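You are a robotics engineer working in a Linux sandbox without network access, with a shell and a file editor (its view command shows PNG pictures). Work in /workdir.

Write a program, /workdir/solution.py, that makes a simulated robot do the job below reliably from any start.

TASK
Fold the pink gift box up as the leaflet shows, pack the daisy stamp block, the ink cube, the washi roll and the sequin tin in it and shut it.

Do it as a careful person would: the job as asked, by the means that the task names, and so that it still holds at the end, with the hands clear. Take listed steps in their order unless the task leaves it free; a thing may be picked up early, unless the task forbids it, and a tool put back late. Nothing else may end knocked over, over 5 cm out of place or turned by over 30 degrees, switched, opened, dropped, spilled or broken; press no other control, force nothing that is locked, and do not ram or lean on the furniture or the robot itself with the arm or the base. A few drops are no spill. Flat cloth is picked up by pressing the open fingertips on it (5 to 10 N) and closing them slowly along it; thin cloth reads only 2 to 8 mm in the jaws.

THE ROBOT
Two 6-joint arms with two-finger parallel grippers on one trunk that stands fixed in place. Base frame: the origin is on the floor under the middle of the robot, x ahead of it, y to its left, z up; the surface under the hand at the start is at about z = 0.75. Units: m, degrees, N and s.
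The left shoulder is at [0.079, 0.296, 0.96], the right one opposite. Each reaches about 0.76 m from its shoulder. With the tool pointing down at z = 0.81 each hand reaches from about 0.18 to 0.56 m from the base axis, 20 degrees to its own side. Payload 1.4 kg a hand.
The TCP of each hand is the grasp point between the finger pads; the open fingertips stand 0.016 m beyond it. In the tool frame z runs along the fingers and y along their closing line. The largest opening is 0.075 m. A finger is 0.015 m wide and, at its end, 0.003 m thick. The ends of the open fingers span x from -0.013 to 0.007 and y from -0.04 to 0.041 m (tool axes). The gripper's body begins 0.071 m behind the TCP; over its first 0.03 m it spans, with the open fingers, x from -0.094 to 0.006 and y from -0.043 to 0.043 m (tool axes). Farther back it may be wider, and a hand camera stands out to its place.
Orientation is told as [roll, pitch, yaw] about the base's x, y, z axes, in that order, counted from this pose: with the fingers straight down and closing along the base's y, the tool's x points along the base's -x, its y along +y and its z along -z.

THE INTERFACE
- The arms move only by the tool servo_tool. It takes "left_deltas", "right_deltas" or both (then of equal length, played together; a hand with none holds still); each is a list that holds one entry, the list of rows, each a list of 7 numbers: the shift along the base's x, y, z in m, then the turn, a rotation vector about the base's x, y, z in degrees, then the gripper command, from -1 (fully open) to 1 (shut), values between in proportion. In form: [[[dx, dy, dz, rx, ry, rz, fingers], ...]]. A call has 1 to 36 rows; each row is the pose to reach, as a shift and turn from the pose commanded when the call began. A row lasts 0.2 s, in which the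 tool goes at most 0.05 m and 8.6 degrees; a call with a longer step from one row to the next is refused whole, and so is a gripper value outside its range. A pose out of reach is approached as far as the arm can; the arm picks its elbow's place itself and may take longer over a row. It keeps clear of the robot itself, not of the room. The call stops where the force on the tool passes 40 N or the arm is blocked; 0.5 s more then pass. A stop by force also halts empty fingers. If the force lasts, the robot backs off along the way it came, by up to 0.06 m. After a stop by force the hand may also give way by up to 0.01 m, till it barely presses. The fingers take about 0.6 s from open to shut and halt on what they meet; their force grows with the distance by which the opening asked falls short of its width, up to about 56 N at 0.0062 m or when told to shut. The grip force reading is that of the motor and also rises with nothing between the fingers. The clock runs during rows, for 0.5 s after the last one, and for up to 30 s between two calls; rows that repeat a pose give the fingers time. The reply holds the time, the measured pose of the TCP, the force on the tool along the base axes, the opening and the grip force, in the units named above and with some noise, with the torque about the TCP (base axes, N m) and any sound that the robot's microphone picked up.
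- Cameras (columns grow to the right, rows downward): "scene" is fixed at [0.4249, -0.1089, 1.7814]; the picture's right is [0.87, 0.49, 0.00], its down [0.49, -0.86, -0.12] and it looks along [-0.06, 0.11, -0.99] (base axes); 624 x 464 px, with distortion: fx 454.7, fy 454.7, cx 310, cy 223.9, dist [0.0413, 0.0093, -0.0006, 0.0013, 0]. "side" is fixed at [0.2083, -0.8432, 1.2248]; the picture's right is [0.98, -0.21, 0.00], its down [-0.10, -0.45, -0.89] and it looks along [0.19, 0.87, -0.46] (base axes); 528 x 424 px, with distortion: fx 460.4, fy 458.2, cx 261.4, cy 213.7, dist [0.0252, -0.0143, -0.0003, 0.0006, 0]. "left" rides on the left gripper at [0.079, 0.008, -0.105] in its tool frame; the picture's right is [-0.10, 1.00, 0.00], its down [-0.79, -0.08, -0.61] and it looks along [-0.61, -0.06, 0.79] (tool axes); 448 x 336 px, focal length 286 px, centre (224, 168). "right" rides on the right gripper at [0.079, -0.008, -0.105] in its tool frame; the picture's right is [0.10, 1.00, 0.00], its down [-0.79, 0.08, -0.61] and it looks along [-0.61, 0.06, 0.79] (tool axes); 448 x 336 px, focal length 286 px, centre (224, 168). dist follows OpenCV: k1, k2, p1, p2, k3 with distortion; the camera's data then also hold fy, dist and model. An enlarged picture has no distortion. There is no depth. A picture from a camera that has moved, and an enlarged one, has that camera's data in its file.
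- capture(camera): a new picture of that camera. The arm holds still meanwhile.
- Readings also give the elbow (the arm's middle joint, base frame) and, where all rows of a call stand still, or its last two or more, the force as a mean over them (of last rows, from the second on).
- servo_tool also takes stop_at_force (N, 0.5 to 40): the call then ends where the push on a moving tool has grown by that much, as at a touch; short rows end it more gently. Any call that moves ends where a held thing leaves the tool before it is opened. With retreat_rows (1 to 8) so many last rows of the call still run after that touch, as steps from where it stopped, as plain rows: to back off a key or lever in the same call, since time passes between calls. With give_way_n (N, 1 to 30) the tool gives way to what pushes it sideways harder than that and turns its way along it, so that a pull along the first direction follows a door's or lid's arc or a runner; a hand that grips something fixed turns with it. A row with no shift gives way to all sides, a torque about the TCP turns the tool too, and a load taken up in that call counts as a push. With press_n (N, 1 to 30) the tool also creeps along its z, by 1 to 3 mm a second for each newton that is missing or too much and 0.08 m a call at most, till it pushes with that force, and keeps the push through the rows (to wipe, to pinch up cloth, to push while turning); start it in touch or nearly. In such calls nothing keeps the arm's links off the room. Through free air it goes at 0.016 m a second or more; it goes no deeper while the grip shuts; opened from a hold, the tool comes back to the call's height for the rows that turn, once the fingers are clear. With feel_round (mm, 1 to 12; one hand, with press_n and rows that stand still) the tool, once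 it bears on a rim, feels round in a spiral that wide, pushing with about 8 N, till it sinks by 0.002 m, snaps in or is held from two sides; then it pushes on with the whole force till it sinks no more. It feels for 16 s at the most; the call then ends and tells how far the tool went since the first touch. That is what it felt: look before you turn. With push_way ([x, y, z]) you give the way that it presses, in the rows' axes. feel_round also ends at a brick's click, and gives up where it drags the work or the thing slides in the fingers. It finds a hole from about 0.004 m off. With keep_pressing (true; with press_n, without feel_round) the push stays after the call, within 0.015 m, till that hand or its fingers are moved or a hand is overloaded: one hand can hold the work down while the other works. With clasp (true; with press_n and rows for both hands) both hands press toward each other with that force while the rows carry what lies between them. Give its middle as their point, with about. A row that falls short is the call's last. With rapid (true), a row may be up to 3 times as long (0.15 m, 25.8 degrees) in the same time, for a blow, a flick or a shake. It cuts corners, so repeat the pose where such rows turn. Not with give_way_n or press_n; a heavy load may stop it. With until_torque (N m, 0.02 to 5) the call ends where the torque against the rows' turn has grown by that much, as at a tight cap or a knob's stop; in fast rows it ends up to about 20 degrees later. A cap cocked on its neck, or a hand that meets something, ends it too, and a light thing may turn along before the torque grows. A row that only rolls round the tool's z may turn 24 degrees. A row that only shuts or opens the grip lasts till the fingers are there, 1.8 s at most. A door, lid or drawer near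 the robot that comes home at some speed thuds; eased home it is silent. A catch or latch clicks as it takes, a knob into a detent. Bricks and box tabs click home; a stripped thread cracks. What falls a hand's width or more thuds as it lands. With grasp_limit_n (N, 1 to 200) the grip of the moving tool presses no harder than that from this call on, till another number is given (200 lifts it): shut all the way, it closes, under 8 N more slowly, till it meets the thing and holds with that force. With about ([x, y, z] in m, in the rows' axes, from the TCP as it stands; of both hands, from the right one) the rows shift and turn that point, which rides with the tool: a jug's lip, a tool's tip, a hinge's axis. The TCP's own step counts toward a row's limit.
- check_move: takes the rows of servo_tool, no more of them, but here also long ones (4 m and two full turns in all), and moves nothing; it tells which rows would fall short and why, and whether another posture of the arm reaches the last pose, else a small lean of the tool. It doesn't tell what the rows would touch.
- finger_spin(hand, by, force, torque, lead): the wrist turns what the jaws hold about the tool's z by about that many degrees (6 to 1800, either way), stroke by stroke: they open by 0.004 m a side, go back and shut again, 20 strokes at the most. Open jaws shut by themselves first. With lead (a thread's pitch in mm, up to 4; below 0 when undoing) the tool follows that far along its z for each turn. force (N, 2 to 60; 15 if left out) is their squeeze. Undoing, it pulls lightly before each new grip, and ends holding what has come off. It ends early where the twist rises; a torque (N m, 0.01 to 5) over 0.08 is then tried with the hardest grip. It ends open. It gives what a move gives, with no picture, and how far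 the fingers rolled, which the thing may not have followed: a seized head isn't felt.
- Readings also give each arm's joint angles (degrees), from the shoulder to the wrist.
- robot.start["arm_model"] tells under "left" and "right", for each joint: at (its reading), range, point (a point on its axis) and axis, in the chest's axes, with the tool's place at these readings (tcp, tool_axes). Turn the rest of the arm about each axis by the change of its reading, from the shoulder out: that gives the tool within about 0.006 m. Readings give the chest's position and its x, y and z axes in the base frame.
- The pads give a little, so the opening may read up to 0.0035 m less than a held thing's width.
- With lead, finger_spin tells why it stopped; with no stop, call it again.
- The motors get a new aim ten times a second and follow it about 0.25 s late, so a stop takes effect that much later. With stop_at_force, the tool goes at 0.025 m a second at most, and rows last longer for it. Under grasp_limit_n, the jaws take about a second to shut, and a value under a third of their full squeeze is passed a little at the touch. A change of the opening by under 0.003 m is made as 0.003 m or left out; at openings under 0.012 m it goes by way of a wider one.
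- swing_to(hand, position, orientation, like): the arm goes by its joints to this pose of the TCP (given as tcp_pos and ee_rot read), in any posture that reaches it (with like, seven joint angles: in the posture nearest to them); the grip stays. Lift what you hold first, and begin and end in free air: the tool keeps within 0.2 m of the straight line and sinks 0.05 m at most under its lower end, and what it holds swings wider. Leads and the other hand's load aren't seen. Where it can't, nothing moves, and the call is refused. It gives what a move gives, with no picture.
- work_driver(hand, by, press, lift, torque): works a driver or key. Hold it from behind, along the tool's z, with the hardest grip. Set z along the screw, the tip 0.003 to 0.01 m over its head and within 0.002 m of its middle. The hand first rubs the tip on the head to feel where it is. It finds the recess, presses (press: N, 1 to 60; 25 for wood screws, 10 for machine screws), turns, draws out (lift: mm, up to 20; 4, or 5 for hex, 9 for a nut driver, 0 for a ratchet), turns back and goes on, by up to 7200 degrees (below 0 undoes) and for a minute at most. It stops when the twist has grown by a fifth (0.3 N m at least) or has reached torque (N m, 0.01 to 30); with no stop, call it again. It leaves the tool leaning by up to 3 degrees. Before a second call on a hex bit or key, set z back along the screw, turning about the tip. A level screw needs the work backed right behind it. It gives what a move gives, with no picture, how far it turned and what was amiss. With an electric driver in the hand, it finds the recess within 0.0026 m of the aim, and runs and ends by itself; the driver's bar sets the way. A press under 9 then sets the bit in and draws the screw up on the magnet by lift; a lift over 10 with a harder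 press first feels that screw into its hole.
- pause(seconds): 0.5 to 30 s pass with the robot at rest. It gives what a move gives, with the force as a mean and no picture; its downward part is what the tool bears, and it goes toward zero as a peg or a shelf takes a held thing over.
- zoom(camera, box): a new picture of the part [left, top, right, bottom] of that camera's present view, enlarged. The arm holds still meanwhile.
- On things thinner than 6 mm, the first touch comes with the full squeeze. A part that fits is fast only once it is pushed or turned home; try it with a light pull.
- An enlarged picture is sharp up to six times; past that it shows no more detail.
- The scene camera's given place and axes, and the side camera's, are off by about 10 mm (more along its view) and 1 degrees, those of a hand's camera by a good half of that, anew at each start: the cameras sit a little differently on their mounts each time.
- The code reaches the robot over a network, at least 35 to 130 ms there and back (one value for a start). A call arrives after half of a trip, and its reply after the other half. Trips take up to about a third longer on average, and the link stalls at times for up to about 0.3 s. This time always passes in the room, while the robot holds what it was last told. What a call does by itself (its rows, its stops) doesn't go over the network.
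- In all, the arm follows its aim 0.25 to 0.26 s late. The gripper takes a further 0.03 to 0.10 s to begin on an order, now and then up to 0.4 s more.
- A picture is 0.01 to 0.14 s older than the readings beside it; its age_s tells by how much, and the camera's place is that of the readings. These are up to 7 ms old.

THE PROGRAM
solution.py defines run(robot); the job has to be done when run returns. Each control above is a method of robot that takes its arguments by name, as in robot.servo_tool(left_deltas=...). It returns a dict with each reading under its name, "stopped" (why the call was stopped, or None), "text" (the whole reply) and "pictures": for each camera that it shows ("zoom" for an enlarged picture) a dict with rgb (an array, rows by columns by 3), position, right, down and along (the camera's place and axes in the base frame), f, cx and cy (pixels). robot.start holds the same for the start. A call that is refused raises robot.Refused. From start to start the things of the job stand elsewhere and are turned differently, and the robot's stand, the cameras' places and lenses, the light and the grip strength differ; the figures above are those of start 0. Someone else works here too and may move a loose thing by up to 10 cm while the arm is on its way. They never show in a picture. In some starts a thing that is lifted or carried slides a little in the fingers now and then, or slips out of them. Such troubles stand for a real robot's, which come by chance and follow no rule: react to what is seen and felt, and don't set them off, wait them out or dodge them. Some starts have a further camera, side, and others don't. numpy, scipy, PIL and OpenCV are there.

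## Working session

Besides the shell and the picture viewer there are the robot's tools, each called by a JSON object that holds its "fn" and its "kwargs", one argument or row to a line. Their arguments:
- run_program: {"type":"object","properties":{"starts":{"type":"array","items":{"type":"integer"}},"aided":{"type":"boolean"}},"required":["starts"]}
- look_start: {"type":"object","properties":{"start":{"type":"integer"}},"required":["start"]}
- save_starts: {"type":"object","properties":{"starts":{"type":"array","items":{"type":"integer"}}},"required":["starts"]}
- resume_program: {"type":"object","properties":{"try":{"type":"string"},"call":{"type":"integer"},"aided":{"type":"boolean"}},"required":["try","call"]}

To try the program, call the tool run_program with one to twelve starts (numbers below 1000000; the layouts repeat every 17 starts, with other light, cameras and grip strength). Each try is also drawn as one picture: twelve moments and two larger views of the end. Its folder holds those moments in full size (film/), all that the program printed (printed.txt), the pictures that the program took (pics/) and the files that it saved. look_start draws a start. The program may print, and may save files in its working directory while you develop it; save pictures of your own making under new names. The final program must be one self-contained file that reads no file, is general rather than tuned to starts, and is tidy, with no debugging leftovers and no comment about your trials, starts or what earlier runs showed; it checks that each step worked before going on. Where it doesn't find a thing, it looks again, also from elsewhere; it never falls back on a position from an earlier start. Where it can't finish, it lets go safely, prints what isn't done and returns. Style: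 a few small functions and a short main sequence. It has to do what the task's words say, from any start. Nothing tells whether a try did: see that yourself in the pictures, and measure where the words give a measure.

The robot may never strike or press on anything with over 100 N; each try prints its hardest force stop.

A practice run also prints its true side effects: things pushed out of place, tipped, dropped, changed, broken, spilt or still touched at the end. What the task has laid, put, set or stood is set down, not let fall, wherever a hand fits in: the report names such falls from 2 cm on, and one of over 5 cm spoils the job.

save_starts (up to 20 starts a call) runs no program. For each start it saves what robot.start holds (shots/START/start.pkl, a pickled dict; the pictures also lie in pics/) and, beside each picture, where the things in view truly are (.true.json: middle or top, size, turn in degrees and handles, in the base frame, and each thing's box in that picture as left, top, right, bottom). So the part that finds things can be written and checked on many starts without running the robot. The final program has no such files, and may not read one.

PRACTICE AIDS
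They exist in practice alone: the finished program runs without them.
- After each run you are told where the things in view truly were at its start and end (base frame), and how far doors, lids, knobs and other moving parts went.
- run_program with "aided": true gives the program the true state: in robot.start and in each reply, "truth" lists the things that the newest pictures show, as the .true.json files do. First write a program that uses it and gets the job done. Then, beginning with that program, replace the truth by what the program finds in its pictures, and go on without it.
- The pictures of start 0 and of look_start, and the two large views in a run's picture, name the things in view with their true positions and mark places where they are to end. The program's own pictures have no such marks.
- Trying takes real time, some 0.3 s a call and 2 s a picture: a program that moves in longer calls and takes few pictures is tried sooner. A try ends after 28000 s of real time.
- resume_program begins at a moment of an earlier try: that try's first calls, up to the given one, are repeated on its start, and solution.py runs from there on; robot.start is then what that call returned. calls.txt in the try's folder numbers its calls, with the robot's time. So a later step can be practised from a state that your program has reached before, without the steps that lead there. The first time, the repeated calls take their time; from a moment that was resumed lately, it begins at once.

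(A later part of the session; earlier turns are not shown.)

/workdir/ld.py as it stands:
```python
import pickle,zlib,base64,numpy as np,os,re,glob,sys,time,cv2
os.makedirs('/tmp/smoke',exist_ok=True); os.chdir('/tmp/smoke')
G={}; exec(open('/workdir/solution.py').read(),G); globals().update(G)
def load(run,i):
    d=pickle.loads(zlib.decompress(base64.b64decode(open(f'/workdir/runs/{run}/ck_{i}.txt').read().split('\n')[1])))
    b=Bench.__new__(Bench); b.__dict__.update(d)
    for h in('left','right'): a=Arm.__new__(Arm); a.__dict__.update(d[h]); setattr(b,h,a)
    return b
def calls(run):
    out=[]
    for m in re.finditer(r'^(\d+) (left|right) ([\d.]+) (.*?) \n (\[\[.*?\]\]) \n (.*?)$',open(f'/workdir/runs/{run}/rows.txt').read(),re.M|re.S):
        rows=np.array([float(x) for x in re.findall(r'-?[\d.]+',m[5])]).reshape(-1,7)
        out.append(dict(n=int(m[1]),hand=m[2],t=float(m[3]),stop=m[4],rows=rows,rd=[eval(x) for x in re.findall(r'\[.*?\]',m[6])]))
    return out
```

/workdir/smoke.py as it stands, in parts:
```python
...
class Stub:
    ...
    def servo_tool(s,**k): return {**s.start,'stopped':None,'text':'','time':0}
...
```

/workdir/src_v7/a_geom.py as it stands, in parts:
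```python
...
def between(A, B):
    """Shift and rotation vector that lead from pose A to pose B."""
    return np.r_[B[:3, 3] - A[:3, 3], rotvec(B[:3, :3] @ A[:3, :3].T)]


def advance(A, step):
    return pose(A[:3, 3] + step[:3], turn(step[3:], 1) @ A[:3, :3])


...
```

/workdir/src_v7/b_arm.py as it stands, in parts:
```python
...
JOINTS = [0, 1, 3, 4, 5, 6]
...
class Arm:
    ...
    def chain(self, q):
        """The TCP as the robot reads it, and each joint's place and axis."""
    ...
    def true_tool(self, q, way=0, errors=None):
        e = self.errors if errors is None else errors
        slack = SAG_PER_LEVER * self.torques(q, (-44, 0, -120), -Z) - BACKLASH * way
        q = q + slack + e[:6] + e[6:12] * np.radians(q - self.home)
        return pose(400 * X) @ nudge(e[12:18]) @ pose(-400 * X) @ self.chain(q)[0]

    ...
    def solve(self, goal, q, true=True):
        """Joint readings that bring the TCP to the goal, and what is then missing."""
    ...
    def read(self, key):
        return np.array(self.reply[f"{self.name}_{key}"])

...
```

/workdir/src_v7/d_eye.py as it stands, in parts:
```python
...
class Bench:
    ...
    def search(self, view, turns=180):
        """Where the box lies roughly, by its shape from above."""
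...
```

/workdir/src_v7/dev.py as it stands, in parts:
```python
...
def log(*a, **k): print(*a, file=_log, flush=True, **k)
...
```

```bash
cd /workdir && cat > t1.py <<'E'
exec(open('/workdir/ld.py').read())
for run in sorted(os.listdir('/workdir/runs')):
    if not run.startswith(('112','111_start44')): continue
    C=[c for c in calls(run) if c['hand']=='right']; L=[]
    for i,c in enumerate(C):
        p=C[i-1]
        if i and p['rd'][0][2]<0.80 and 2<p['rd'][3][2]<10 and 'block' not in p['stop'] and len(c['rows']) in (6,7):
            mv=1000*(np.array(c['rd'][0])-p['rd'][0]); r=c['rows'][-1]
            if norm(r[:3])>25 and r[2]<-10: L.append('%s%.0f/%.1f/%.0f'%('B' if 'block' in c['stop'] else '',norm(r[:3]),norm(mv),c['rd'][3][2]))
    print(run[-2:],load(run,1).right.errors[3:6],' '.join(L[:14]))
C=[c for c in calls('111_start44') if c['hand']=='right']
i0=[i for i,c in enumerate(C) if 'block' in c['stop']][12]
for i in range(i0-1,i0+26):
    c,p=C[i],C[i-1]; mv=1000*(np.array(c['rd'][0])-p['rd'][0]);m=re.search(r'row (\d+)',c['stop'])
    print(c['n'],'B'+m[1] if m else '-',len(c['rows']),c['rows'][-1][:3],mv,c['rd'][3][2],round(c['t']-p['t'],1))
E
python3 - < t1.py
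```

```text
44 [-6.5 -0.2  2.6] 75/3.7/29 46/3.3/25 35/3.3/27 33/1.0/26 34/0.8/27 63/7.6/32 58/1.8/29 63/7.3/31 B66/1.3/4 B65/1.0/3 B64/2.0/4 B68/1.4/4 B67/0.9/5 B66/1.1/4
44 [-6.4 -0.1  2.6] 76/2.2/27 64/3.7/30 72/7.7/31 35/5.1/29 42/5.8/27 45/6.3/27 B49/1.3/5 B49/0.9/6 B48/1.3/5 B63/1.1/6 57/3.1/29 62/7.3/31 B65/1.7/5 60/2.2/27
51 [-0.7  0.5 -0.7] 61/4.1/27 54/3.2/26 51/2.9/26 58/5.3/31 38/4.2/25 40/4.2/26 45/6.0/29 62/8.4/27 58/4.3/27 58/3.1/26 62/6.0/31 63/3.9/26 65/4.6/26 58/4.0/25
55 [-4.3 -0.  -5.8] 57/2.8/28 49/1.8/28 54/5.9/30 38/4.3/27 38/5.0/28 44/6.0/27 B45/0.7/7 B45/1.4/8 B48/1.4/8 B48/1.1/7 B48/1.4/7 B48/1.2/6 B47/1.3/7 B47/1.3/7
56 [-0.5 -1.6 -4.3] 69/4.1/27 60/3.3/26 71/6.3/29 34/2.1/25 42/3.2/24 42/4.1/25 47/6.0/30 58/8.4/28 53/3.3/27 59/5.5/32 62/3.4/25 56/5.0/28 66/6.0/29 42/3.0/26
57 [-1.6 -1.3 -5.9] 75/4.8/27 68/3.2/25 63/4.5/26 75/8.4/29 40/3.0/26 43/5.8/30 58/8.4/29
58 [-4.9  0.7 -2.3] 71/2.4/26 61/4.1/28 69/7.1/31 41/5.9/26 B43/1.0/7 B47/1.3/6 62/7.6/30 56/2.9/27 63/7.1/31 65/2.5/28 58/3.5/27 68/8.0/32 44/5.9/28 46/6.3/31
59 [-0.9 -3.  -1.1] 53/3.6/27 46/3.4/25 48/2.8/25 55/5.0/29 40/4.4/26 43/4.0/25 45/6.3/28 58/8.7/28 52/8.1/28 44/3.2/28 45/2.5/26 52/5.5/30 55/4.3/26 49/3.1/25
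60 [-1.3  0.5 -3.2] 68/3.9/25 60/4.3/26 55/4.2/26 66/7.2/30 32/3.0/26 40/3.7/25 42/4.1/24 45/6.4/28 56/8.3/28 51/3.1/26 57/4.8/29 63/4.0/25 58/3.5/27 67/6.3/30
61 [-5.7 -0.3  2.3] 77/2.7/29 65/3.2/29 74/7.4/32 74/7.6/30 34/3.4/28 42/6.0/27 44/5.3/28
63 [ 1.7  1.3 -0.8] 83/7.5/26 74/6.6/26 66/4.8/24 80/7.4/28 34/2.3/25 40/3.9/24 41/2.9/25 46/5.1/26 58/9.3/27
64 [-3.4 -2.5 -4. ] 70/2.8/26 61/2.4/27 67/7.9/30 74/7.6/31 36/3.1/25 43/5.0/27 44/5.4/26 48/6.2/29 61/7.5/30 56/2.2/26 61/6.6/31 64/4.4/26 59/4.9/28 59/2.3/26
71 [ 2.3 -0.7 -1.7] 79/5.9/24 69/5.0/25 65/5.0/25 75/7.4/28 46/3.3/26 52/5.1/25 53/5.2/26 58/7.7/27 64/9.1/28 56/4.6/27 55/4.3/24 60/5.3/30 74/6.2/25 75/5.7/25
504 - 2 [-4.4 -0.7 -8.4] [-0.3  0.  -0.1] 23.1 0.9
505 B2 2 [-4.4 -0.7 -8.4] [ 1.4 -0.3  0.2] 4.2 1.5
507 - 2 [-4.4 -0.7 -8.4] [-0.1 -0.1  0.5] 2.9 1.7
508 - 2 [-4.4 -0.7 -8.4] [ 0.  -0.2 -0.1] 6.9 1.0
509 - 2 [-4.4 -0.7 -8.4] [-0.4  0.2 -0.3] 10.8 0.9
510 - 2 [-4.4 -0.7 -8.4] [-0.1 -0.1  0. ] 12.6 1.0
511 - 2 [-4.4 -0.7 -8.4] [-0.3  0.3  0. ] 15.6 0.9
512 - 2 [-4.4 -0.7 -8.4] [-0.1  0.  -0.1] 19.5 1.0
513 - 2 [-4.4 -0.7 -8.4] [-0.2  0.1 -0.1] 22.6 0.9
514 B2 2 [-4.4 -0.7 -8.4] [ 1.2 -0.4 -0.2] 3.5 1.5
516 - 2 [-4.4 -0.7 -8.4] [-0.1  0.3  0.5] 2.7 1.7
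517 - 2 [-4.4 -0.7 -8.4] [ 0.  -0.3 -0.2] 7.2 0.9
518 - 2 [-4.4 -0.7 -8.4] [-0.5  0.1 -0.3] 10.2 1.0
519 - 2 [-4.4 -0.7 -8.4] [-0.2  0.2  0. ] 12.8 0.9
520 - 2 [-4.4 -0.7 -8.4] [-0.2  0.  -0.1] 15.0 1.0
521 - 2 [-4.4 -0.7 -8.4] [0. 0. 0.] 19.5 1.0
522 - 2 [-4.4 -0.7 -8.4] [-0.3  0.  -0.1] 21.5 0.9
523 B2 2 [-4.4 -0.7 -8.4] [ 1.3 -0.4  0.2] 4.1 1.5
525 - 2 [-4.4 -0.7 -8.4] [0.1 0.5 0.8] 3.3 1.7
526 - 2 [-4.4 -0.7 -8.4] [-0.1 -0.2 -0.3] 7.7 1.1
527 - 2 [-4.4 -0.7 -8.4] [-0.6 -0.1 -0.4] 11.2 1.0
528 - 2 [-4.4 -0.7 -8.4] [0.  0.2 0. ] 13.4 0.9
529 - 2 [-4.4 -0.7 -8.4] [-0.2  0.   0. ] 16.1 1.0
530 - 2 [-4.4 -0.7 -8.4] [-0.1  0.  -0.1] 20.6 0.9
531 - 2 [-4.4 -0.7 -8.4] [-0.5  0.  -0.1] 22.7 1.0
532 B2 2 [-4.4 -0.7 -8.4] [ 1.5 -0.5  0.1] 4.6 1.4
534 - 2 [-4.4 -0.6 -8.4] [0.  0.5 0.6] 3.7 1.7
```

```bash
cd /workdir && cp solution.py sol_dev_keep.py && sed -i "s#/workdir/solution.py#'+os.environ.get('SOL','/workdir/solution.py')+'#; s#open(''+#open(#; s#+'').read#).read#" ld.py && sed -n 3p ld.py && cat > solution.py <<'E'
import numpy as np
R=np.array([[-10.5,1.8,-11.1,1.1,2.4,-0.1],[-15.3,3.2,-15.9,1.8,3.5,-0.3],[-20.3,4.5,-20.5,2.5,4.6,-0.4],[-25.4,5.8,-24.9,3.2,5.7,-0.6],[-30.5,7.1,-29.2,3.9,6.8,-0.7],[-35.7,8.4,-33.4,4.6,7.9,-0.9]])
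def run(robot):
    def go(tag,rows,**k):
        r=robot.servo_tool(right_deltas=[[list(np.array(x)/[1e3,1e3,1e3,1,1,1])+[-1] for x in rows]],**k)
        print(tag,r['time'],r['stopped'],r['right_tcp_pos'],r['right_ft_force']); return r['stopped']
    def back():
        go('  back',[-R[-1]*t for t in np.linspace(0.2,1,6)])
    for tag,rows,k in (('plain',list(R),{}),('dup1',list(R)+[R[-1]],{}),('dup3',list(R)+[R[-1]]*3,{}),('dup8',list(R)+[R[-1]]*8,{}),('fast',[R[2],R[5]],{}),('plain',list(R),{}),
        ('lift',[-0.3*R[-1],-0.4*R[-1],-0.4*R[-1],0*R[0]]+list(R),{}),('over',list(R)+[1.1*R[-1],R[-1]],{}),('saf',list(R),dict(stop_at_force=40)),('rapid',list(R),dict(rapid=True))):
        if not go(tag,rows,**k):
            if not go('  still',[0*R[0]]*4) and not go('  tiny',[0.01*R[-1]]): back()
E
```

```text
G={}; exec(open(os.environ.get('SOL','/workdir/solution.py')).read(),G); globals().update(G)
```

{"fn": "resume_program", "kwargs": {
  "try": "112_start44",
  "call": 218
}}

```text
start 44: the program ran to its end; ended at 458 s after 14 calls; force stops 0; side effects: kit box is still touched; picture: runs/113_start44/film.png
truly, at the start (base frame, m): pink gift box middle [0.477, -0.131, 0.751], turned 176.0 degrees; daisy stamp block middle [0.346, 0.18, 0.768], turned 109.0 degrees; pink gift box inside top [0.477, -0.133, 0.753], turned 176.0 degrees; ink cube middle [0.326, 0.258, 0.768], turned 99.0 degrees; washi roll middle [0.433, 0.203, 0.768], turned -75.0 degrees; sequin tin middle [0.413, 0.281, 0.767], turned 115.0 degrees; pink gift box right side middle [0.357, -0.123, 0.751], turned to 0.0 degrees (shut 90.0, open 0.0); pink gift box right front ear middle [0.365, -0.011, 0.751], turned to -0.0 degrees (shut 90.0, open 0.0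); order board middle [0.38, 0.231, 0.754], turned 105.0 degrees; pink gift box right back ear middle [0.349, -0.233, 0.751], turned to 0.0 degrees (shut 90.0, open 0.0); pink gift box front wall middle [0.485, -0.021, 0.751], turned to -0.0 degrees (shut 90.0, open 0.0); pink gift box wall top middle [0.487, 0.006, 0.751], turned to -0.0 degrees (shut 90.0, open 0.0); pink gift box inner wall middle [0.489, 0.033, 0.751], turned to 0.0 degrees (shut 90.0, open 0.0); pink gift box back wall middle [0.469, -0.242, 0.751], turned to -0.0 degrees (shut 90.0, open 0.0); pink gift box right lid wing middle [0.351, -0.342, 0.751], turned to 0.0 degrees (shut 90.0, open 0.0); pink gift box left side middle [0.597, -0.14, 0.751], turned to 0.0 degrees (shut 90.0, open 0.0)
truly, at the end (base frame, m): pink gift box middle [0.386, -0.213, 0.751], turned 168.0 degrees; daisy stamp block middle [0.346, 0.18, 0.768], turned 109.0 degrees; pink gift box inside top [0.386, -0.214, 0.753], turned 168.0 degrees; ink cube middle [0.326, 0.258, 0.768], turned 99.0 degrees; washi roll middle [0.433, 0.203, 0.768], turned -75.0 degrees; sequin tin middle [0.413, 0.281, 0.767], turned 115.0 degrees; pink gift box right side middle [0.289, -0.191, 0.775], turned to 83.1 degrees (shut 90.0, open 0.0); pink gift box right back ear middle [0.266, -0.299, 0.775], turned to 0.3 degrees (shut 90.0, open 0.0); pink gift box back wall middle [0.363, -0.321, 0.752], turned to 0.0 degrees (shut 90.0, open 0.0); pink gift box right front ear middle [0.314, -0.081, 0.775], turned to 0.3 degrees (shut 90.0, open 0.0); pink gift box front wall middle [0.41, -0.104, 0.752], turned to 0.0 degrees (shut 90.0, open 0.0); pink gift box left side middle [0.483, -0.234, 0.776], turned to 85.0 degrees (shut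 90.0, open 0.0); pink gift box wall top middle [0.416, -0.078, 0.752], turned to -0.0 degrees (shut 90.0, open 0.0); pink gift box right lid wing middle [0.231, -0.403, 0.752], turned to 0.0 degrees (shut 90.0, open 0.0); pink gift box left back ear middle [0.462, -0.342, 0.775], turned to -6.2 degrees (shut 90.0, open 0.0); pink gift box lid middle [0.34, -0.424, 0.752], turned to -0.0 degrees (shut 90.0, open 0.0)
truly, parts that move: pink gift box right side turns from 90 (shut) to 0 (open) degrees: 0 at the start, 0 to 139.5 on the way, 83.1 at the end; pink gift box right front ear turns from 90 (shut) to 0 (open) degrees: -0 at the start, -10.3 to 0.3 on the way, 0.3 at the end; pink gift box right back ear turns from 90 (shut) to 0 (open) degrees: 0 at the start, -10.3 to 0.3 on the way, 0.3 at the end; pink gift box front wall turns from 90 (shut) to 0 (open) degrees: -0 at the start, -0 to 0.2 on the way, 0 at the end; pink gift box wall top turns from 90 (shut) to 0 (open) degrees: -0 at the start, -0 to -0 on the way, -0 at the end; pink gift box inner wall turns from 90 (shut) to 0 (open) degrees: 0 at the start, 0 to 0 on the way, 0 at the end; pink gift box back wall turns from 90 (shut) to 0 (open) degrees: -0 at the start, -0 to 0.1 on the way, 0 at the end; pink gift box right lid wing turns from 90 (shut) to 0 (open) degrees: 0 at the start, 0 to 0 on the way, 0 at the end
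plain 429.9 stopped in row 6 (right hand): the arm was blocked (hand on something outside); the commanded pose is now the measured one [0.3087, -0.2301, 0.7752] [0.1, 1.4, 6.0]
dup1 431.8 None [0.304, -0.231, 0.774] [-0.6, -1.3, 28.7]
  still 433.1 None [0.304, -0.231, 0.774] [-0.5, -0.2, 29.1]
  tiny 434.4 stopped in row 1 (right hand): the arm was blocked (hand on something outside); the commanded pose is now the measured one [0.3086, -0.23, 0.7752] [-0.5, 0.9, 6.1]
dup3 437.3 stopped in row 9 (right hand): the arm was blocked (hand on something outside); the commanded pose is now the measured one [0.3086, -0.2303, 0.7755] [0.2, 0.8, 5.7]
dup8 441.1 stopped in row 14 (right hand): the arm was blocked (hand on something outside); the commanded pose is now the measured one [0.3087, -0.2303, 0.7754] [-1.6, 2.4, 6.5]
fast 442.1 None [0.3046, -0.2319, 0.7739] [0.1, -1.0, 28.4]
  still 443.4 None [0.3045, -0.2319, 0.7737] [-0.1, 0.5, 27.7]
  tiny 444.7 stopped in row 1 (right hand): the arm was blocked (hand on something outside); the commanded pose is now the measured one [0.3086, -0.2301, 0.7756] [-0.8, 1.5, 5.6]
plain 446.9 stopped in row 6 (right hand): the arm was blocked (hand on something outside); the commanded pose is now the measured one [0.3088, -0.2301, 0.7755] [-1.0, 1.9, 6.4]
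lift 450.0 stopped in row 10 (right hand): the arm was blocked (hand on something outside); the commanded pose is now the measured one [0.3074, -0.2312, 0.7762] [0.0, 1.0, 5.6]
over 452.6 stopped in row 8 (right hand): the arm was blocked (hand on something outside); the commanded pose is now the measured one [0.3076, -0.2312, 0.7763] [-0.3, 2.3, 6.1]
saf 455.7 stopped in row 6 (right hand): the arm was blocked (hand on something outside); the commanded pose is now the measured one [0.3075, -0.2313, 0.7765] [-0.1, 1.5, 5.5]
rapid 457.9 stopped in row 6 (right hand): the arm was blocked (hand on something outside); the commanded pose is now the measured one [0.3076, -0.231, 0.7765] [-0.8, 0.7, 6.6]
```

```bash
cd /workdir && cat > t1.py <<'E'
exec(open('/workdir/ld.py').read())
C=[c for c in calls('112_start51') if c['hand']=='right']
for i,c in enumerate(C):
    p=C[i-1]
    if i and p['rd'][0][2]<0.80 and 2<p['rd'][3][2]<10 and len(c['rows'])==7 and 44<norm(c['rows'][-1][:3])<46:
        print(c['n'],c['t'],c['rd'],c['rows'][-1]); R=c['rows'][:,:6].tolist(); break
s=open('/workdir/solution.py').read()
s=re.sub(r'R=np.array.*','R=np.array(%s)'%R,s).replace('R[5]','R[-1]')
open('/workdir/solution.py','w').write(s)
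E
SOL=/workdir/sol_dev_keep.py python3 - < t1.py
```

```text
202 402.6 [[0.3071, -0.2105, 0.7683], [7.5, 0.4, 77.1], [24.8, 28.2, 0.0, 123.2, 34.8, 85.8, -52.4], [-0.5, 0.2, 28.9]] [-35.5   8.4 -26.6   4.7   7.8  -0.6  -1. ]
```

{"fn": "resume_program", "kwargs": {
  "try": "112_start51",
  "call": 201
}}

```text
start 51: the program ran to its end; ended at 462 s after 40 calls; force stops 0; side effects: kit box is still touched; picture: runs/114_start51/film.png
truly, at the start (base frame, m): pink gift box middle [0.388, -0.09, 0.751], turned 160.0 degrees; daisy stamp block middle [0.505, 0.271, 0.768], turned -105.0 degrees; pink gift box inside top [0.387, -0.091, 0.753], turned 160.0 degrees; ink cube middle [0.478, 0.195, 0.768], turned -115.0 degrees; washi roll middle [0.42, 0.301, 0.768], turned 71.0 degrees; sequin tin middle [0.393, 0.225, 0.767], turned -99.0 degrees; pink gift box right side middle [0.275, -0.047, 0.751], turned to 0.0 degrees (shut 90.0, open 0.0); pink gift box right back ear middle [0.236, -0.151, 0.751], turned to 0.0 degrees (shut 90.0, open 0.0); pink gift box right front ear middle [0.314, 0.058, 0.751], turned to -0.0 degrees (shut 90.0, open 0.0); order board middle [0.449, 0.248, 0.754], turned -109.0 degrees; pink gift box back wall middle [0.349, -0.193, 0.751], turned to -0.0 degrees (shut 90.0, open 0.0); pink gift box front wall middle [0.426, 0.014, 0.751], turned to -0.0 degrees (shut 90.0, open 0.0); pink gift box wall top middle [0.436, 0.04, 0.751], turned to -0.0 degrees (shut 90.0, open 0.0); pink gift box inner wall middle [0.445, 0.065, 0.751], turned to 0.0 degrees (shut 90.0, open 0.0); pink gift box right lid wing middle [0.207, -0.257, 0.751], turned to 0.0 degrees (shut 90.0, open 0.0); pink gift box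 left side middle [0.501, -0.132, 0.751], turned to 0.0 degrees (shut 90.0, open 0.0)
truly, at the end (base frame, m): pink gift box middle [0.394, -0.196, 0.751], turned 168.0 degrees; daisy stamp block middle [0.505, 0.271, 0.768], turned -105.0 degrees; pink gift box inside top [0.393, -0.198, 0.753], turned 168.0 degrees; ink cube middle [0.478, 0.195, 0.768], turned -115.0 degrees; washi roll middle [0.42, 0.301, 0.768], turned 71.0 degrees; sequin tin middle [0.393, 0.225, 0.767], turned -99.0 degrees; pink gift box right side middle [0.293, -0.175, 0.775], turned to 73.4 degrees (shut 90.0, open 0.0); pink gift box right back ear middle [0.27, -0.283, 0.774], turned to 0.0 degrees (shut 90.0, open 0.0); pink gift box back wall middle [0.371, -0.305, 0.752], turned to 0.0 degrees (shut 90.0, open 0.0); pink gift box right front ear middle [0.316, -0.065, 0.775], turned to 0.0 degrees (shut 90.0, open 0.0); pink gift box front wall middle [0.416, -0.088, 0.752], turned to 0.1 degrees (shut 90.0, open 0.0); pink gift box left side middle [0.49, -0.216, 0.776], turned to 85.4 degrees (shut 90.0, open 0.0); pink gift box wall top middle [0.422, -0.061, 0.752], turned to -0.0 degrees (shut 90.0, open 0.0); pink gift box right lid wing middle [0.24, -0.388, 0.752], turned to 0.0 degrees (shut 90.0, open 0.0); pink gift box left back ear middle [0.471, -0.325, 0.775], turned to -7.8 degrees (shut 90.0, open 0.0); pink gift box lid middle [0.349, -0.408, 0.752], turned to -0.0 degrees (shut 90.0, open 0.0)
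truly, parts that move: pink gift box right side turns from 90 (shut) to 0 (open) degrees: 0 at the start, 0 to 125.1 on the way, 73.4 at the end; pink gift box right back ear turns from 90 (shut) to 0 (open) degrees: 0 at the start, 0 to 0 on the way, 0 at the end; pink gift box right front ear turns from 90 (shut) to 0 (open) degrees: -0 at the start, -0 to -0 on the way, 0 at the end; pink gift box back wall turns from 90 (shut) to 0 (open) degrees: -0 at the start, -0 to 0.1 on the way, 0 at the end; pink gift box front wall turns from 90 (shut) to 0 (open) degrees: -0 at the start, -0 to 0.1 on the way, 0.1 at the end; pink gift box wall top turns from 90 (shut) to 0 (open) degrees: -0 at the start, -0 to -0 on the way, -0 at the end; pink gift box inner wall turns from 90 (shut) to 0 (open) degrees: 0 at the start, 0 to 0 on the way, -0 at the end; pink gift box right lid wing turns from 90 (shut) to 0 (open) degrees: 0 at the start, 0 to 0 on the way, 0 at the end
plain 402.6 None [0.3069, -0.2105, 0.7682] [0.0, 0.2, 29.4]
  still 404.0 None [0.3069, -0.2105, 0.7682] [-0.1, 0.3, 29.7]
  tiny 404.7 None [0.3065, -0.2102, 0.7679] [0.4, -0.7, 29.9]
  back 406.5 None [0.3118, -0.2098, 0.7718] [-2.9, 1.1, 10.9]
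dup1 408.6 None [0.307, -0.2099, 0.7685] [-0.3, -0.5, 28.6]
  still 410.0 None [0.3071, -0.2098, 0.7685] [-0.8, -1.8, 27.4]
  tiny 410.7 None [0.3066, -0.2102, 0.7676] [0.7, -0.9, 28.8]
  back 412.5 None [0.3116, -0.2092, 0.7718] [-2.3, 0.1, 8.1]
dup3 415.0 None [0.3066, -0.2103, 0.7671] [-0.7, 0.2, 29.6]
  still 416.4 None [0.3066, -0.2103, 0.7671] [-0.2, -0.2, 30.0]
  tiny 417.1 None [0.3063, -0.2102, 0.7671] [-1.1, 1.3, 30.0]
  back 418.9 None [0.3117, -0.2096, 0.7716] [-1.7, 0.3, 9.6]
dup8 422.5 None [0.3065, -0.2106, 0.767] [-0.5, -0.6, 29.0]
  still 423.8 None [0.3065, -0.2106, 0.767] [0.2, 1.4, 29.8]
  tiny 424.6 None [0.3065, -0.2106, 0.767] [0.0, 0.6, 29.6]
  back 426.3 None [0.3115, -0.2098, 0.7715] [-2.0, 0.5, 10.6]
fast 427.3 None [0.3064, -0.2103, 0.7671] [-0.8, 1.0, 29.9]
  still 428.6 None [0.3063, -0.21, 0.767] [-0.4, 0.2, 30.5]
  tiny 429.4 None [0.3062, -0.2101, 0.767] [0.5, -0.1, 30.2]
  back 431.1 None [0.3114, -0.2091, 0.7713] [-1.9, -0.3, 8.7]
plain 433.1 None [0.3066, -0.211, 0.7671] [-0.4, 0.7, 30.4]
  still 434.4 None [0.3066, -0.2111, 0.767] [-0.8, -0.5, 30.3]
  tiny 435.2 None [0.3064, -0.2107, 0.7669] [0.6, -0.6, 30.0]
  back 437.0 None [0.3117, -0.2099, 0.7714] [-2.9, 1.7, 11.8]
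lift 439.7 None [0.307, -0.2111, 0.7669] [-1.0, -0.2, 28.1]
  still 441.1 None [0.3069, -0.2112, 0.7668] [-0.8, -0.1, 29.1]
  tiny 441.8 None [0.3066, -0.2108, 0.7668] [-0.7, 0.2, 30.1]
  back 443.6 None [0.3116, -0.2097, 0.7713] [-2.7, 1.2, 12.1]
over 446.0 None [0.3066, -0.2112, 0.767] [0.5, 1.1, 30.2]
  still 447.4 None [0.3067, -0.2112, 0.767] [-0.3, 0.4, 29.9]
  tiny 448.1 None [0.3065, -0.2113, 0.7667] [0.2, -0.3, 31.5]
  back 449.9 None [0.3119, -0.2098, 0.7713] [-0.3, 2.6, 12.9]
saf 452.4 None [0.3065, -0.2111, 0.767] [0.9, 0.6, 30.5]
  still 453.8 None [0.3066, -0.2114, 0.767] [0.2, 1.0, 30.8]
  tiny 454.5 None [0.3065, -0.2112, 0.767] [-0.4, 0.2, 31.3]
  back 456.3 None [0.3117, -0.2102, 0.7711] [-1.9, 1.2, 12.7]
rapid 458.2 None [0.3066, -0.2116, 0.7667] [0.4, 0.1, 29.3]
  still 459.6 None [0.3067, -0.2116, 0.7666] [-0.7, 0.8, 30.0]
  tiny 460.3 None [0.3067, -0.2116, 0.7666] [-0.8, 0.8, 30.9]
  back 462.1 None [0.312, -0.2101, 0.7712] [-2.1, 1.2, 13.6]
```

```bash
cd /workdir && tail -qn 1 evA.txt evC.txt; cat > sc.py <<'E'
import pickle,sys,numpy as np,re,collections
def ev(v,score,verbose=False,lim=None):
    D=pickle.load(open(f'/workdir/ev_{v}.pkl','rb'))[:lim]; E=collections.defaultdict(list)
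    for d in D:
        f=max(d['fits'],key=lambda f:score(*f['per'])); n=d['name']; e=f['a'][n]-d['ta'][n]
        if n=='lid' and 'back' in d['ta']: e+=f['a']['back']-d['ta']['back']
        E[n.split()[-1]].append(e)
        if verbose and abs(e)>(5 if d['ta'][n]>60 else 9): print('   ',d['run'],d['n'],n,round(f['a'][n]),d['ta'][n],np.round(f['per']))
    return ' '.join('%s %d:%d/%d/%.1f'%(k,len(e),(np.abs(e)>3).sum(),(np.abs(e)>10).sum(),np.median(np.abs(e))) for k,e in E.items())
E
cat > t1.py <<'E'
exec(open('/workdir/sc.py').read())
lim=len(pickle.load(open('/workdir/ev_C.pkl','rb')))
for v in 'AC':
    for nm,s in (('raw.5',lambda a,b,c,d,e:a-.5*b),('raw1',lambda a,b,c,d,e:a-b),('ext.5',lambda a,b,c,d,e:c-.5*d),('ext1',lambda a,b,c,d,e:c-d),('ext2',lambda a,b,c,d,e:c-2*d)):
        print(v,nm,ev(v,s,lim=lim))
E
python3 - < t1.py
```

```text
done 614 1374.84809923172
500 1539
A raw.5 side 193:4/1/0.4 ear 84:16/15/0.7 top 21:1/0/0.5 wing 133:7/2/0.7 flap 33:0/0/0.9 back 28:2/0/0.5 lid 8:2/2/2.2
A raw1 side 193:4/1/0.4 ear 84:22/21/0.8 top 21:1/0/0.5 wing 133:6/2/0.7 flap 33:0/0/0.8 back 28:0/0/0.4 lid 8:1/1/1.6
A ext.5 side 193:5/1/0.5 ear 84:11/9/0.7 top 21:1/0/0.6 wing 133:7/2/0.7 flap 33:1/0/0.7 back 28:4/0/0.5 lid 8:1/1/1.7
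A ext1 side 193:5/1/0.5 ear 84:13/12/0.7 top 21:1/0/0.4 wing 133:7/2/0.7 flap 33:1/0/0.7 back 28:0/0/0.4 lid 8:1/1/1.7
A ext2 side 193:5/1/0.5 ear 84:16/14/0.8 top 21:1/0/0.4 wing 133:6/2/0.7 flap 33:1/0/0.7 back 28:0/0/0.5 lid 8:1/1/1.8
C raw.5 side 193:3/0/0.5 ear 84:8/2/0.7 top 21:1/0/0.7 wing 133:10/2/0.6 flap 33:2/0/0.6 back 28:0/0/0.4 lid 8:1/1/1.7
C raw1 side 193:5/1/0.5 ear 84:9/3/0.7 top 21:1/0/0.7 wing 133:10/2/0.7 flap 33:2/0/0.6 back 28:0/0/0.4 lid 8:1/1/1.8
C ext.5 side 193:4/0/0.5 ear 84:6/0/0.6 top 21:1/0/0.7 wing 133:6/1/0.6 flap 33:2/0/0.7 back 28:0/0/0.3 lid 8:1/1/1.8
C ext1 side 193:4/0/0.5 ear 84:7/0/0.6 top 21:1/0/0.6 wing 133:7/1/0.6 flap 33:2/0/0.7 back 28:0/0/0.4 lid 8:1/1/1.8
C ext2 side 193:5/0/0.5 ear 84:10/3/0.6 top 21:1/0/0.8 wing 133:7/1/0.6 flap 33:2/0/0.7 back 28:0/0/0.4 lid 8:3/3/2.8
```

```bash
cd /workdir && cp sol_dev_keep.py solution.py && cat > t1.py <<'E'
exec(open('/workdir/ld.py').read())
for run in ('112_start44','112_start55','112_start58','112_start51','112_start64','108_start38','108_start27'):
    C=[c for c in calls(run) if c['hand']=='right']; a=load(run,1).right; seen=set()
    for i,c in enumerate(C):
        p=C[i-1]
        if i and p['rd'][0][2]<0.80 and 2<p['rd'][3][2]<10 and len(c['rows']) in (4,5,6,7):
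            r=c['rows'][-1]
            if norm(r[:3])>25 and r[2]<-10:
                q=np.array(p['rd'][2])[JOINTS]; T=a.chain(q)[0]; qc=a.solve(advance(T,r[:6]),q,False)[0]
                key=(tuple((q/10).round()),len(c['rows']),'block' in c['stop'])
                if key in seen or (run[-2:] not in('44',) and 'block' not in c['stop'] and abs(qc-q)[4]<5): continue
                seen.add(key)
                print(run[-2:],'B' if 'block' in c['stop'] else '-','A' if 'block' in p['stop'] else ' ',qc-q,r[:3].round(),q.round())
E
python3 - < t1.py | sed 's/  */ /g'
```

```text
44 - [ 0.2 4.5 3.1 -4. -1.2 -0.4] [-18. 0. -45.] [15. 64. 56. 66. 89. -9.]
44 - [-0.1 6. 5. -5.3 -5. -0.1] [-33. 4. -68.] [ 16. 66. 52. 70. 89. -72.]
44 - [ 0.1 5.7 3.8 -5.4 -4.3 0. ] [-26. 5. -58.] [ 18. 55. 72. 56. 91. -72.]
44 - [ 0. 5.8 4.9 -3.9 -5.6 0.6] [-44. 2. -58.] [ 20. 46. 90. 45. 92. -70.]
44 - [ 0.1 2.5 2.4 -0.8 -6.4 0.6] [-31. 4. -16.] [ 30. 21. 136. 28. 92. -50.]
44 - [-0.1 3. 2.8 0.1 -7.8 -0.5] [-38. 6. -16.] [ 27. 24. 131. 34. 89. -54.]
44 - [ 0.3 3.2 2.9 -0.1 -7.6 0.3] [-40. 6. -18.] [ 26. 25. 128. 35. 89. -54.]
44 B [ 0. 4.6 3.5 -2. -7.9 -1.2] [-39. 9. -28.] [ 22. 30. 119. 42. 86. -59.]
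44 B A [ 0. 5.9 2.9 -2.9 -7.3 -1. ] [-36. 8. -34.] [ 22. 30. 119. 42. 86. -59.]
44 - A [ 0. 5. 2.4 -2.4 -6.1 -0.8] [-30. 7. -29.] [ 22. 30. 119. 43. 86. -59.]
44 - A [ 0. 6. 2.9 -2.8 -7.2 -1. ] [-37. 8. -33.] [ 22. 30. 119. 42. 86. -59.]
44 B [ 0. 4.9 4. 1.4 3.7 -0.3] [-55. -3. -29.] [ -9. 29. 120. 37. 70. -90.]
44 - A [-0. 6.4 3.5 -0.1 3.9 0.1] [-51. -4. -36.] [ -9. 29. 120. 37. 70. -90.]
44 - [ 0.1 5.2 4.1 -6.5 2.5 -0.1] [-13. -16. -53.] [33. 54. 75. 59. 92. 41.]
44 - [-0.2 4.6 3.4 -5.2 13.1 -3.5] [-26. -38. -42.] [ -4. 33. 119. 32. 68. 5.]
44 B [ 0.1 5.5 4.3 -4.6 5.4 -0.1] [-34. -7. -55.] [-15. 53. 77. 58. 90. 74.]
44 - A [ 0. 7.2 2.5 -4.2 5.2 0.4] [-31. -8. -61.] [-15. 53. 77. 58. 91. 73.]
44 - [-0.1 5.1 4.1 -5.3 5. -0.7] [-29. -8. -52.] [-16. 48. 86. 50. 89. 73.]
44 - [-0.1 5.7 4.5 -3. 6.6 -0.5] [-45. -7. -52.] [-17. 41. 99. 40. 89. 73.]
44 B A [ 0. 4.1 2.4 -0.2 6.9 -0.2] [-39. -2. -19.] [-28. 18. 142. 25. 88. 62.]
44 B A [ 0. 3.4 2. -0. 5.8 -0.1] [-33. -2. -16.] [-28. 18. 142. 24. 88. 62.]
44 B [-0. 2.3 2.2 -0.1 8.4 0. ] [-34. -9. -16.] [-29. 19. 140. 27. 86. 60.]
44 B A [-0. 4. 2.2 -1.4 8. -0. ] [-34. -7. -21.] [-30. 19. 141. 26. 85. 60.]
44 - A [-0. 3.3 1.9 -1.2 6.7 -0.1] [-29. -6. -18.] [-30. 19. 141. 26. 85. 60.]
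44 B A [-0. 3.9 2.3 0.5 5.9 0.3] [-38. -1. -17.] [-25. 21. 135. 33. 91. 64.]
44 B [-0. 3. 2.5 2.3 7.6 0.5] [-45. -4. -12.] [-25. 20. 136. 33. 92. 64.]
44 B A [-0. 4.5 2.7 0.3 7. 0.6] [-43. -2. -19.] [-25. 21. 136. 33. 92. 64.]
44 B A [-0. 3.8 2.3 0.2 5.8 0.5] [-36. -2. -17.] [-25. 21. 136. 33. 92. 64.]
44 - A [-0. 3.7 2.2 -0. 5.9 0.5] [-34. -3. -16.] [-25. 20. 136. 33. 92. 64.]
44 B [0.2 2.9 2.8 2.1 7.7 0.5] [-46. -3. -13.] [-25. 21. 134. 33. 92. 64.]
44 B A [-0. 4.6 2.7 0.5 7. 0.6] [-44. -2. -20.] [-24. 21. 135. 33. 92. 64.]
44 - A [-0.1 3.9 2.3 0.3 5.8 0.4] [-37. -2. -17.] [-25. 21. 135. 33. 92. 64.]
44 B [ 0.2 4.1 3.2 -0.3 8.2 0.5] [-43. -8. -21.] [-23. 26. 127. 40. 93. 66.]
44 B A [-0. 5.5 2.9 -1.4 7.3 0.9] [-41. -6. -27.] [-23. 26. 127. 40. 93. 66.]
44 B A [ 0. 4.6 2.5 -1.3 6.1 0.8] [-34. -5. -23.] [-23. 26. 127. 40. 93. 66.]
55 - A [-0. 3.9 2.3 -1.5 -6.7 0.2] [-32. 6. -19.] [ 26. 18. 142. 24. 92. -47.]
55 - [ 0.4 2.4 2.6 0.2 -6.3 0.6] [-35. 5. -14.] [ 26. 18. 141. 24. 92. -47.]
55 - [-0.2 2.3 2.4 0.5 -6.9 0. ] [-35. 6. -13.] [ 25. 18. 140. 24. 91. -48.]
55 - [ 0.1 3.2 2.5 1.2 -7.5 0.3] [-41. 8. -14.] [ 22. 21. 135. 31. 89. -50.]
55 B [ 0.1 3.4 2.4 1.2 -7.7 0.3] [-41. 8. -15.] [ 22. 22. 133. 31. 88. -50.]
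55 - A [-0. 4.7 2.6 -0.3 -7.1 -0.4] [-41. 6. -21.] [ 22. 22. 133. 31. 89. -50.]
55 B A [-0. 4.7 2.6 -0.4 -7.1 -0.4] [-40. 6. -22.] [ 22. 23. 132. 32. 88. -51.]
55 - A [ 0. 4. 2.2 -0.3 -5.9 -0.3] [-34. 5. -19.] [ 22. 23. 132. 32. 88. -51.]
55 B [-0. 4.3 3.3 -1. -7.9 -0.5] [-41. 10. -23.] [ 19. 26. 126. 38. 87. -54.]
55 B A [-0. 5.6 3. -1.8 -7.2 -0.8] [-40. 8. -28.] [ 19. 26. 126. 38. 86. -54.]
55 - A [-0. 4.7 2.5 -1.6 -6.1 -0.6] [-33. 7. -24.] [ 19. 26. 126. 38. 87. -54.]
55 B [-0.3 4.4 3.2 -1. -7.9 -1.1] [-40. 10. -23.] [ 19. 26. 126. 38. 87. -55.]
55 B A [ 0. 5.7 3. -1.8 -7.1 -0.7] [-40. 8. -28.] [ 19. 26. 126. 38. 86. -55.]
55 - A [ 0. 4.8 2.5 -1.6 -5.9 -0.7] [-33. 7. -24.] [ 19. 26. 125. 38. 86. -55.]
55 B [-0.1 4.4 3.3 -1. -7.8 -1. ] [-41. 10. -24.] [ 19. 27. 125. 38. 87. -55.]
55 B A [-0. 5.7 3. -2. -7.2 -0.9] [-39. 9. -29.] [ 19. 27. 125. 38. 87. -55.]
55 - A [-0. 4.8 2.4 -1.7 -6.1 -0.7] [-32. 8. -25.] [ 19. 27. 125. 39. 87. -55.]
55 B [-0.2 4.4 3.2 -0.8 -8.1 -0.3] [-41. 10. -24.] [ 18. 28. 123. 39. 86. -54.]
55 B A [-0. 5.7 3. -2.2 -7.1 -0.9] [-39. 9. -30.] [ 18. 28. 123. 39. 86. -54.]
55 - A [ 0. 4.9 2.5 -1.9 -5.9 -0.7] [-32. 8. -26.] [ 19. 28. 123. 39. 86. -54.]
58 - [-0.1 5.8 4.8 -4.5 -5.2 0.6] [-39. 2. -57.] [ 19. 46. 90. 43. 91. -61.]
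58 - [ 0. 3.3 2.3 0.4 -7.5 -0.6] [-37. 6. -16.] [ 26. 22. 134. 32. 88. -52.]
58 B [-0.3 3.4 2.5 0.4 -7.8 -0.5] [-39. 7. -17.] [ 24. 24. 130. 33. 87. -53.]
58 - A [ 0. 4.7 2.6 -0.7 -6.8 -0.4] [-39. 4. -23.] [ 24. 24. 130. 33. 87. -53.]
58 B [ 0. 4.5 3.2 -1.8 -7.8 -1.2] [-38. 10. -26.] [ 21. 28. 123. 40. 86. -58.]
58 B A [-0. 5.6 2.8 -2.7 -7.2 -1.1] [-35. 9. -30.] [ 21. 28. 123. 40. 86. -58.]
58 - A [-0. 4.7 2.4 -2.4 -6. -0.8] [-29. 8. -26.] [ 21. 28. 123. 40. 86. -58.]
58 - [-0. 5. 3.1 -6.3 12.9 -3.4] [-21. -36. -47.] [ -6. 35. 115. 34. 67. 7.]
58 - [-0.2 5.6 3.8 -4.7 5.1 -0.2] [-30. -8. -56.] [-16. 54. 76. 57. 90. 76.]
58 - [ 0.2 5. 3.8 -5.4 5.1 -0.1] [-25. -7. -52.] [-16. 49. 84. 49. 89. 76.]
58 - [-0.1 5.6 4.4 -3.5 6.3 -0.6] [-42. -6. -53.] [-18. 42. 98. 40. 88. 76.]
58 - [0. 3.1 2.4 1.4 7.7 0.7] [-41. -2. -15.] [-29. 21. 136. 32. 90. 65.]
58 - [ 0.4 4.5 2.7 -1.1 8. 1.2] [-38. -6. -24.] [-26. 26. 127. 38. 92. 68.]
51 - [ 0. 2.5 2.5 -0.4 -7.6 0.4] [-35. 5. -16.] [ 31. 21. 134. 26. 88. -46.]
51 - [ 0.1 4.3 3. -2.1 -7.6 -0.4] [-36. 8. -27.] [ 25. 28. 123. 35. 86. -52.]
51 - [-0.2 4.4 3.1 -4.3 13.1 -3.5] [-24. -38. -42.] [ -3. 31. 122. 24. 67. 10.]
51 - [ 0. 5.2 4.1 -4.6 5.8 0.4] [-31. -9. -54.] [-14. 50. 83. 50. 91. 77.]
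51 - [ 0.2 5.1 3.6 -5.2 5.1 0.1] [-25. -8. -52.] [-14. 47. 88. 43. 89. 76.]
51 - [ 0.2 4.7 3.5 -5. 5.4 0. ] [-24. -9. -47.] [-16. 43. 95. 39. 90. 78.]
51 - [-0. 5.2 3.8 -2.8 6.5 -0.6] [-39. -8. -47.] [-17. 36. 108. 30. 88. 76.]
51 - [-0.3 2.5 2.2 2.3 7.3 -0.3] [-42. -4. -13.] [-27. 16. 142. 24. 90. 66.]
64 - [ 0.2 2.6 2.5 -1.1 -6.4 1. ] [-31. 4. -17.] [ 31. 20. 138. 25. 94. -44.]
64 - [ 0.2 2.8 2.9 -0.2 -7.6 0.2] [-39. 5. -17.] [ 28. 22. 133. 32. 91. -47.]
64 - [-0. 4.4 3.4 -2.1 -7.9 -0.5] [-39. 9. -27.] [ 22. 28. 122. 40. 89. -54.]
64 - [-0.1 4.8 2.9 -5.3 13.1 -3.6] [-21. -38. -42.] [ -4. 33. 118. 31. 70. 10.]
64 - [ 0.1 5.2 4.6 -5.1 5.5 0.5] [-32. -8. -56.] [-14. 53. 78. 56. 93. 80.]
64 - [-0.1 4.9 4.2 -5.6 5.1 -0.1] [-27. -9. -52.] [-15. 49. 85. 48. 92. 79.]
64 - [ 0.2 4.5 4.3 -5.6 5.3 -0.2] [-26. -8. -48.] [-15. 46. 90. 46. 92. 80.]
64 - [-0.1 5.7 4.2 -3.5 6.3 -0.9] [-42. -8. -52.] [-17. 41. 100. 38. 91. 77.]
64 - [ 0. 2.3 2.6 0.9 7. -0.2] [-38. -3. -14.] [-28. 18. 141. 24. 91. 66.]
64 - [0.2 3. 2.6 1.6 7.7 0.7] [-43. -4. -15.] [-25. 21. 135. 31. 94. 68.]
64 B [-0.1 4.1 3.4 -0.8 8.1 0.5] [-43. -8. -23.] [-23. 26. 125. 39. 95. 71.]
64 - A [-0. 5.7 3. -1.8 7.5 1. ] [-41. -7. -30.] [-23. 26. 125. 38. 95. 70.]
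38 - [ 0.3 2.2 2.5 0.1 -6.7 0.7] [-35. 6. -13.] [ 26. 18. 141. 24. 91. -46.]
38 - [-1. 3.3 0.8 2.6 -7.4 -1.9] [-32. 5. -11.] [ 23. 21. 135. 30. 89. -49.]
38 - [-0.5 3.9 0.3 3. -7.3 -1. ] [-33. 7. -12.] [ 22. 22. 133. 32. 89. -51.]
38 B [0.2 5.1 3.8 1.1 3.9 0. ] [-53. -0. -30.] [-12. 29. 120. 37. 69. -86.]
38 - [ 0.1 4.7 3.3 -6. 12.9 -3.1] [-23. -35. -44.] [ -7. 33. 119. 32. 67. 10.]
38 - [-0.1 5.4 4. -4.2 5.7 -0.5] [-34. -10. -55.] [-14. 53. 78. 56. 91. 81.]
38 - [ 0. 2.7 2.2 1.3 7.1 -0.2] [-39. -3. -15.] [-28. 17. 142. 23. 89. 69.]
38 - [0.6 3.9 0. 3.6 7.5 0.7] [-35. -5. -13.] [-26. 20. 137. 30. 90. 70.]
27 - [ 0.3 2.3 2.4 -0.4 -6.4 1.2] [-33. 4. -14.] [ 30. 21. 136. 28. 92. -50.]
27 - [-1. 3.4 0.4 2.3 -7.4 -1.6] [-29. 5. -12.] [ 27. 24. 131. 34. 89. -53.]
27 - [-0.3 4.5 3.2 -4.2 12.9 -3.7] [-28. -38. -41.] [ -4. 34. 118. 32. 68. 5.]
27 - [ 0.1 5.5 4.6 -4.8 5.4 -0.2] [-35. -7. -56.] [-14. 54. 77. 58. 90. 74.]
27 B [1.2 3.9 0.2 3.5 7.2 2.4] [-33. -3. -11.] [-26. 19. 138. 32. 91. 64.]
27 - [0.5 4. 0.1 3.7 7.4 1.1] [-35. -5. -10.] [-25. 19. 138. 32. 91. 64.]
```

```bash
cd /workdir && cat > t1.py <<'E'
exec(open('/workdir/ld.py').read())
for run in sorted(os.listdir('/workdir/runs')):
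    if not run.startswith(('112','111','108')): continue
    b=load(run,1); a=b.right; nb=open(f'/workdir/runs/{run}/log.txt').read().count('was blocked')
    q=np.array([22,28,123,38,87,-55.]); Tt=inv(b.to_mine)@a.true_tool(q); T=a.chain(q)[0]
    print(run[-2:],nb,between(T,Tt))
E
python3 - < t1.py | sort -k2 -n -r | uniq | sed 's/  */ /g'
```

```text
44 117 [-3.1 5.2 -1. 2.3 -6.6 -2.4]
44 47 [-3.1 5.3 -1.1 2.3 -6.6 -2.5]
55 24 [ 3.6 9.3 -1.2 2.1 -4.6 6.1]
38 16 [ 3.1 8.2 -1.2 2.1 -4.7 6.1]
27 9 [-1.5 7.3 -2.4 2.4 -6.5 -2.8]
58 3 [ 2.6 6.8 -1.3 1.1 -5.5 2.7]
37 2 [ 1.1 -6.5 -0.1 -0.6 1.5 0.5]
64 1 [ 2.5 8.3 -2.3 4.2 -3.8 2.8]
48 1 [-0.4 -2.2 0.1 0.9 -1.2 -3.8]
45 1 [ 6.6 -6.4 2.7 -2.6 2.8 2.6]
71 0 [ 1.7 -5.5 1.1 -0.3 1.8 1.3]
63 0 [ 2.5 -5.7 3.9 -2. 1.2 1.3]
62 0 [ 7.4 -6.7 2.6 -2.7 2.9 2.2]
61 0 [-1.8 6.9 -2. 2.6 -6.5 -2.5]
60 0 [ 3.2 0.6 1.4 0.1 -1.2 3.3]
59 0 [-1.1 -1.5 -1.2 2.7 0.2 0.1]
57 0 [ 3.7 2.6 -0.6 2. -1.2 5.3]
56 0 [ 3.3 1.8 -0.7 1.8 -0.3 3.3]
55 0 [ 3.4 9.1 -1.1 2.1 -4.6 6.1]
54 0 [ 3.3 -7.2 0.1 -0.7 1.7 0.7]
53 0 [ 2.4 -3.1 1.9 0.2 1.5 0.7]
52 0 [ 0.1 -0.3 -0.1 1.7 -0.2 -0.3]
51 0 [ 3.6 -1.6 2.2 -0.4 -0.9 1.4]
51 0 [ 3.4 -1.8 2.4 -0.5 -0.9 1.4]
50 0 [ 4.5 1.3 1.9 -1. -2.5 2.3]
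49 0 [-1.6 0.7 1. 0.6 -3.3 -1.2]
47 0 [ 2.6 8.5 -1.9 4.2 -3.9 2.9]
46 0 [ 3.3 -5.1 4.3 -1.7 1.6 1.9]
43 0 [ 3.9 0.7 1.1 -0.1 -1.3 3. ]
42 0 [-1.2 -1.6 -0.2 2.6 -0.1 0.1]
41 0 [ 2.2 5.4 -1. 1.1 -5.5 2.7]
40 0 [ 3.5 1.5 -0.2 1.9 -1.3 4.7]
39 0 [ 3.7 1.6 -0.1 2. -0.2 4.2]
36 0 [ 2. -3.6 1.9 0.3 1.4 0.6]
35 0 [ 1.4 0.9 -0.8 2. -0.3 0.5]
34 0 [ 2.5 -1.3 2.6 -0.1 -0.8 2. ]
```

```bash
cd /workdir && cat > solution.py <<'E'
import numpy as np
R=np.array([[-10.5,1.8,-11.1,1.1,2.4,-0.1],[-15.3,3.2,-15.9,1.8,3.5,-0.3],[-20.3,4.5,-20.5,2.5,4.6,-0.4],[-25.4,5.8,-24.9,3.2,5.7,-0.6],[-30.5,7.1,-29.2,3.9,6.8,-0.7],[-35.7,8.4,-33.4,4.6,7.9,-0.9]])
def run(robot):
    def go(tag,rows,**k):
        r=robot.servo_tool(right_deltas=[[list(np.array(x)/[1e3,1e3,1e3,1,1,1])+[-1] for x in rows]],**k)
        if tag: print(tag,r['time'],str(r['stopped'])[:55],r['right_tcp_pos'],r['right_ee_rot'],r['right_ft_force'])
        return r['stopped']
    def back(): go('',[-R[-1]*t for t in np.linspace(0.2,1,6)])
    D=list(R)+[R[-1]]*4
    for tag,k in (('dup4',{}),('torque',dict(until_torque=5)),('about',dict(about=[0.0,0.0,-0.016])),('give',dict(give_way_n=30))):
        if not go(tag,D,**k): back()
    up=np.array([0,0,15,0,0,0.])
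    for v in ([4,0,0],[-4,0,0],[0,4,0],[0,-4,0],[0,-8,0],[0,0,10],[0,0,-10]):
        w=np.r_[0,0,0,v]
        go('',[up,up+w/2,up+w,w])
        if not go(str(v),D): back()
        go('',[up,up-w/2,up-w,-w])
    for s in (0.6,0.7,0.8,0.9):
        if not go('share %s'%s,[s*d for d in D]): go('',[-s*R[-1]*t for t in np.linspace(0.2,1,6)])
    for tag,m in (('norot',[1,1,1,0,0,0]),('noroty',[1,1,1,1,0.3,1]),('norotx',[1,1,1,0,1,1]),('nox',[0.5,1,1,1,1,1])):
        if not go(tag,[m*d for d in D]): go('',[-R[-1]*m*t for t in np.linspace(0.2,1,6)])
E
```

```text
(no output)
```

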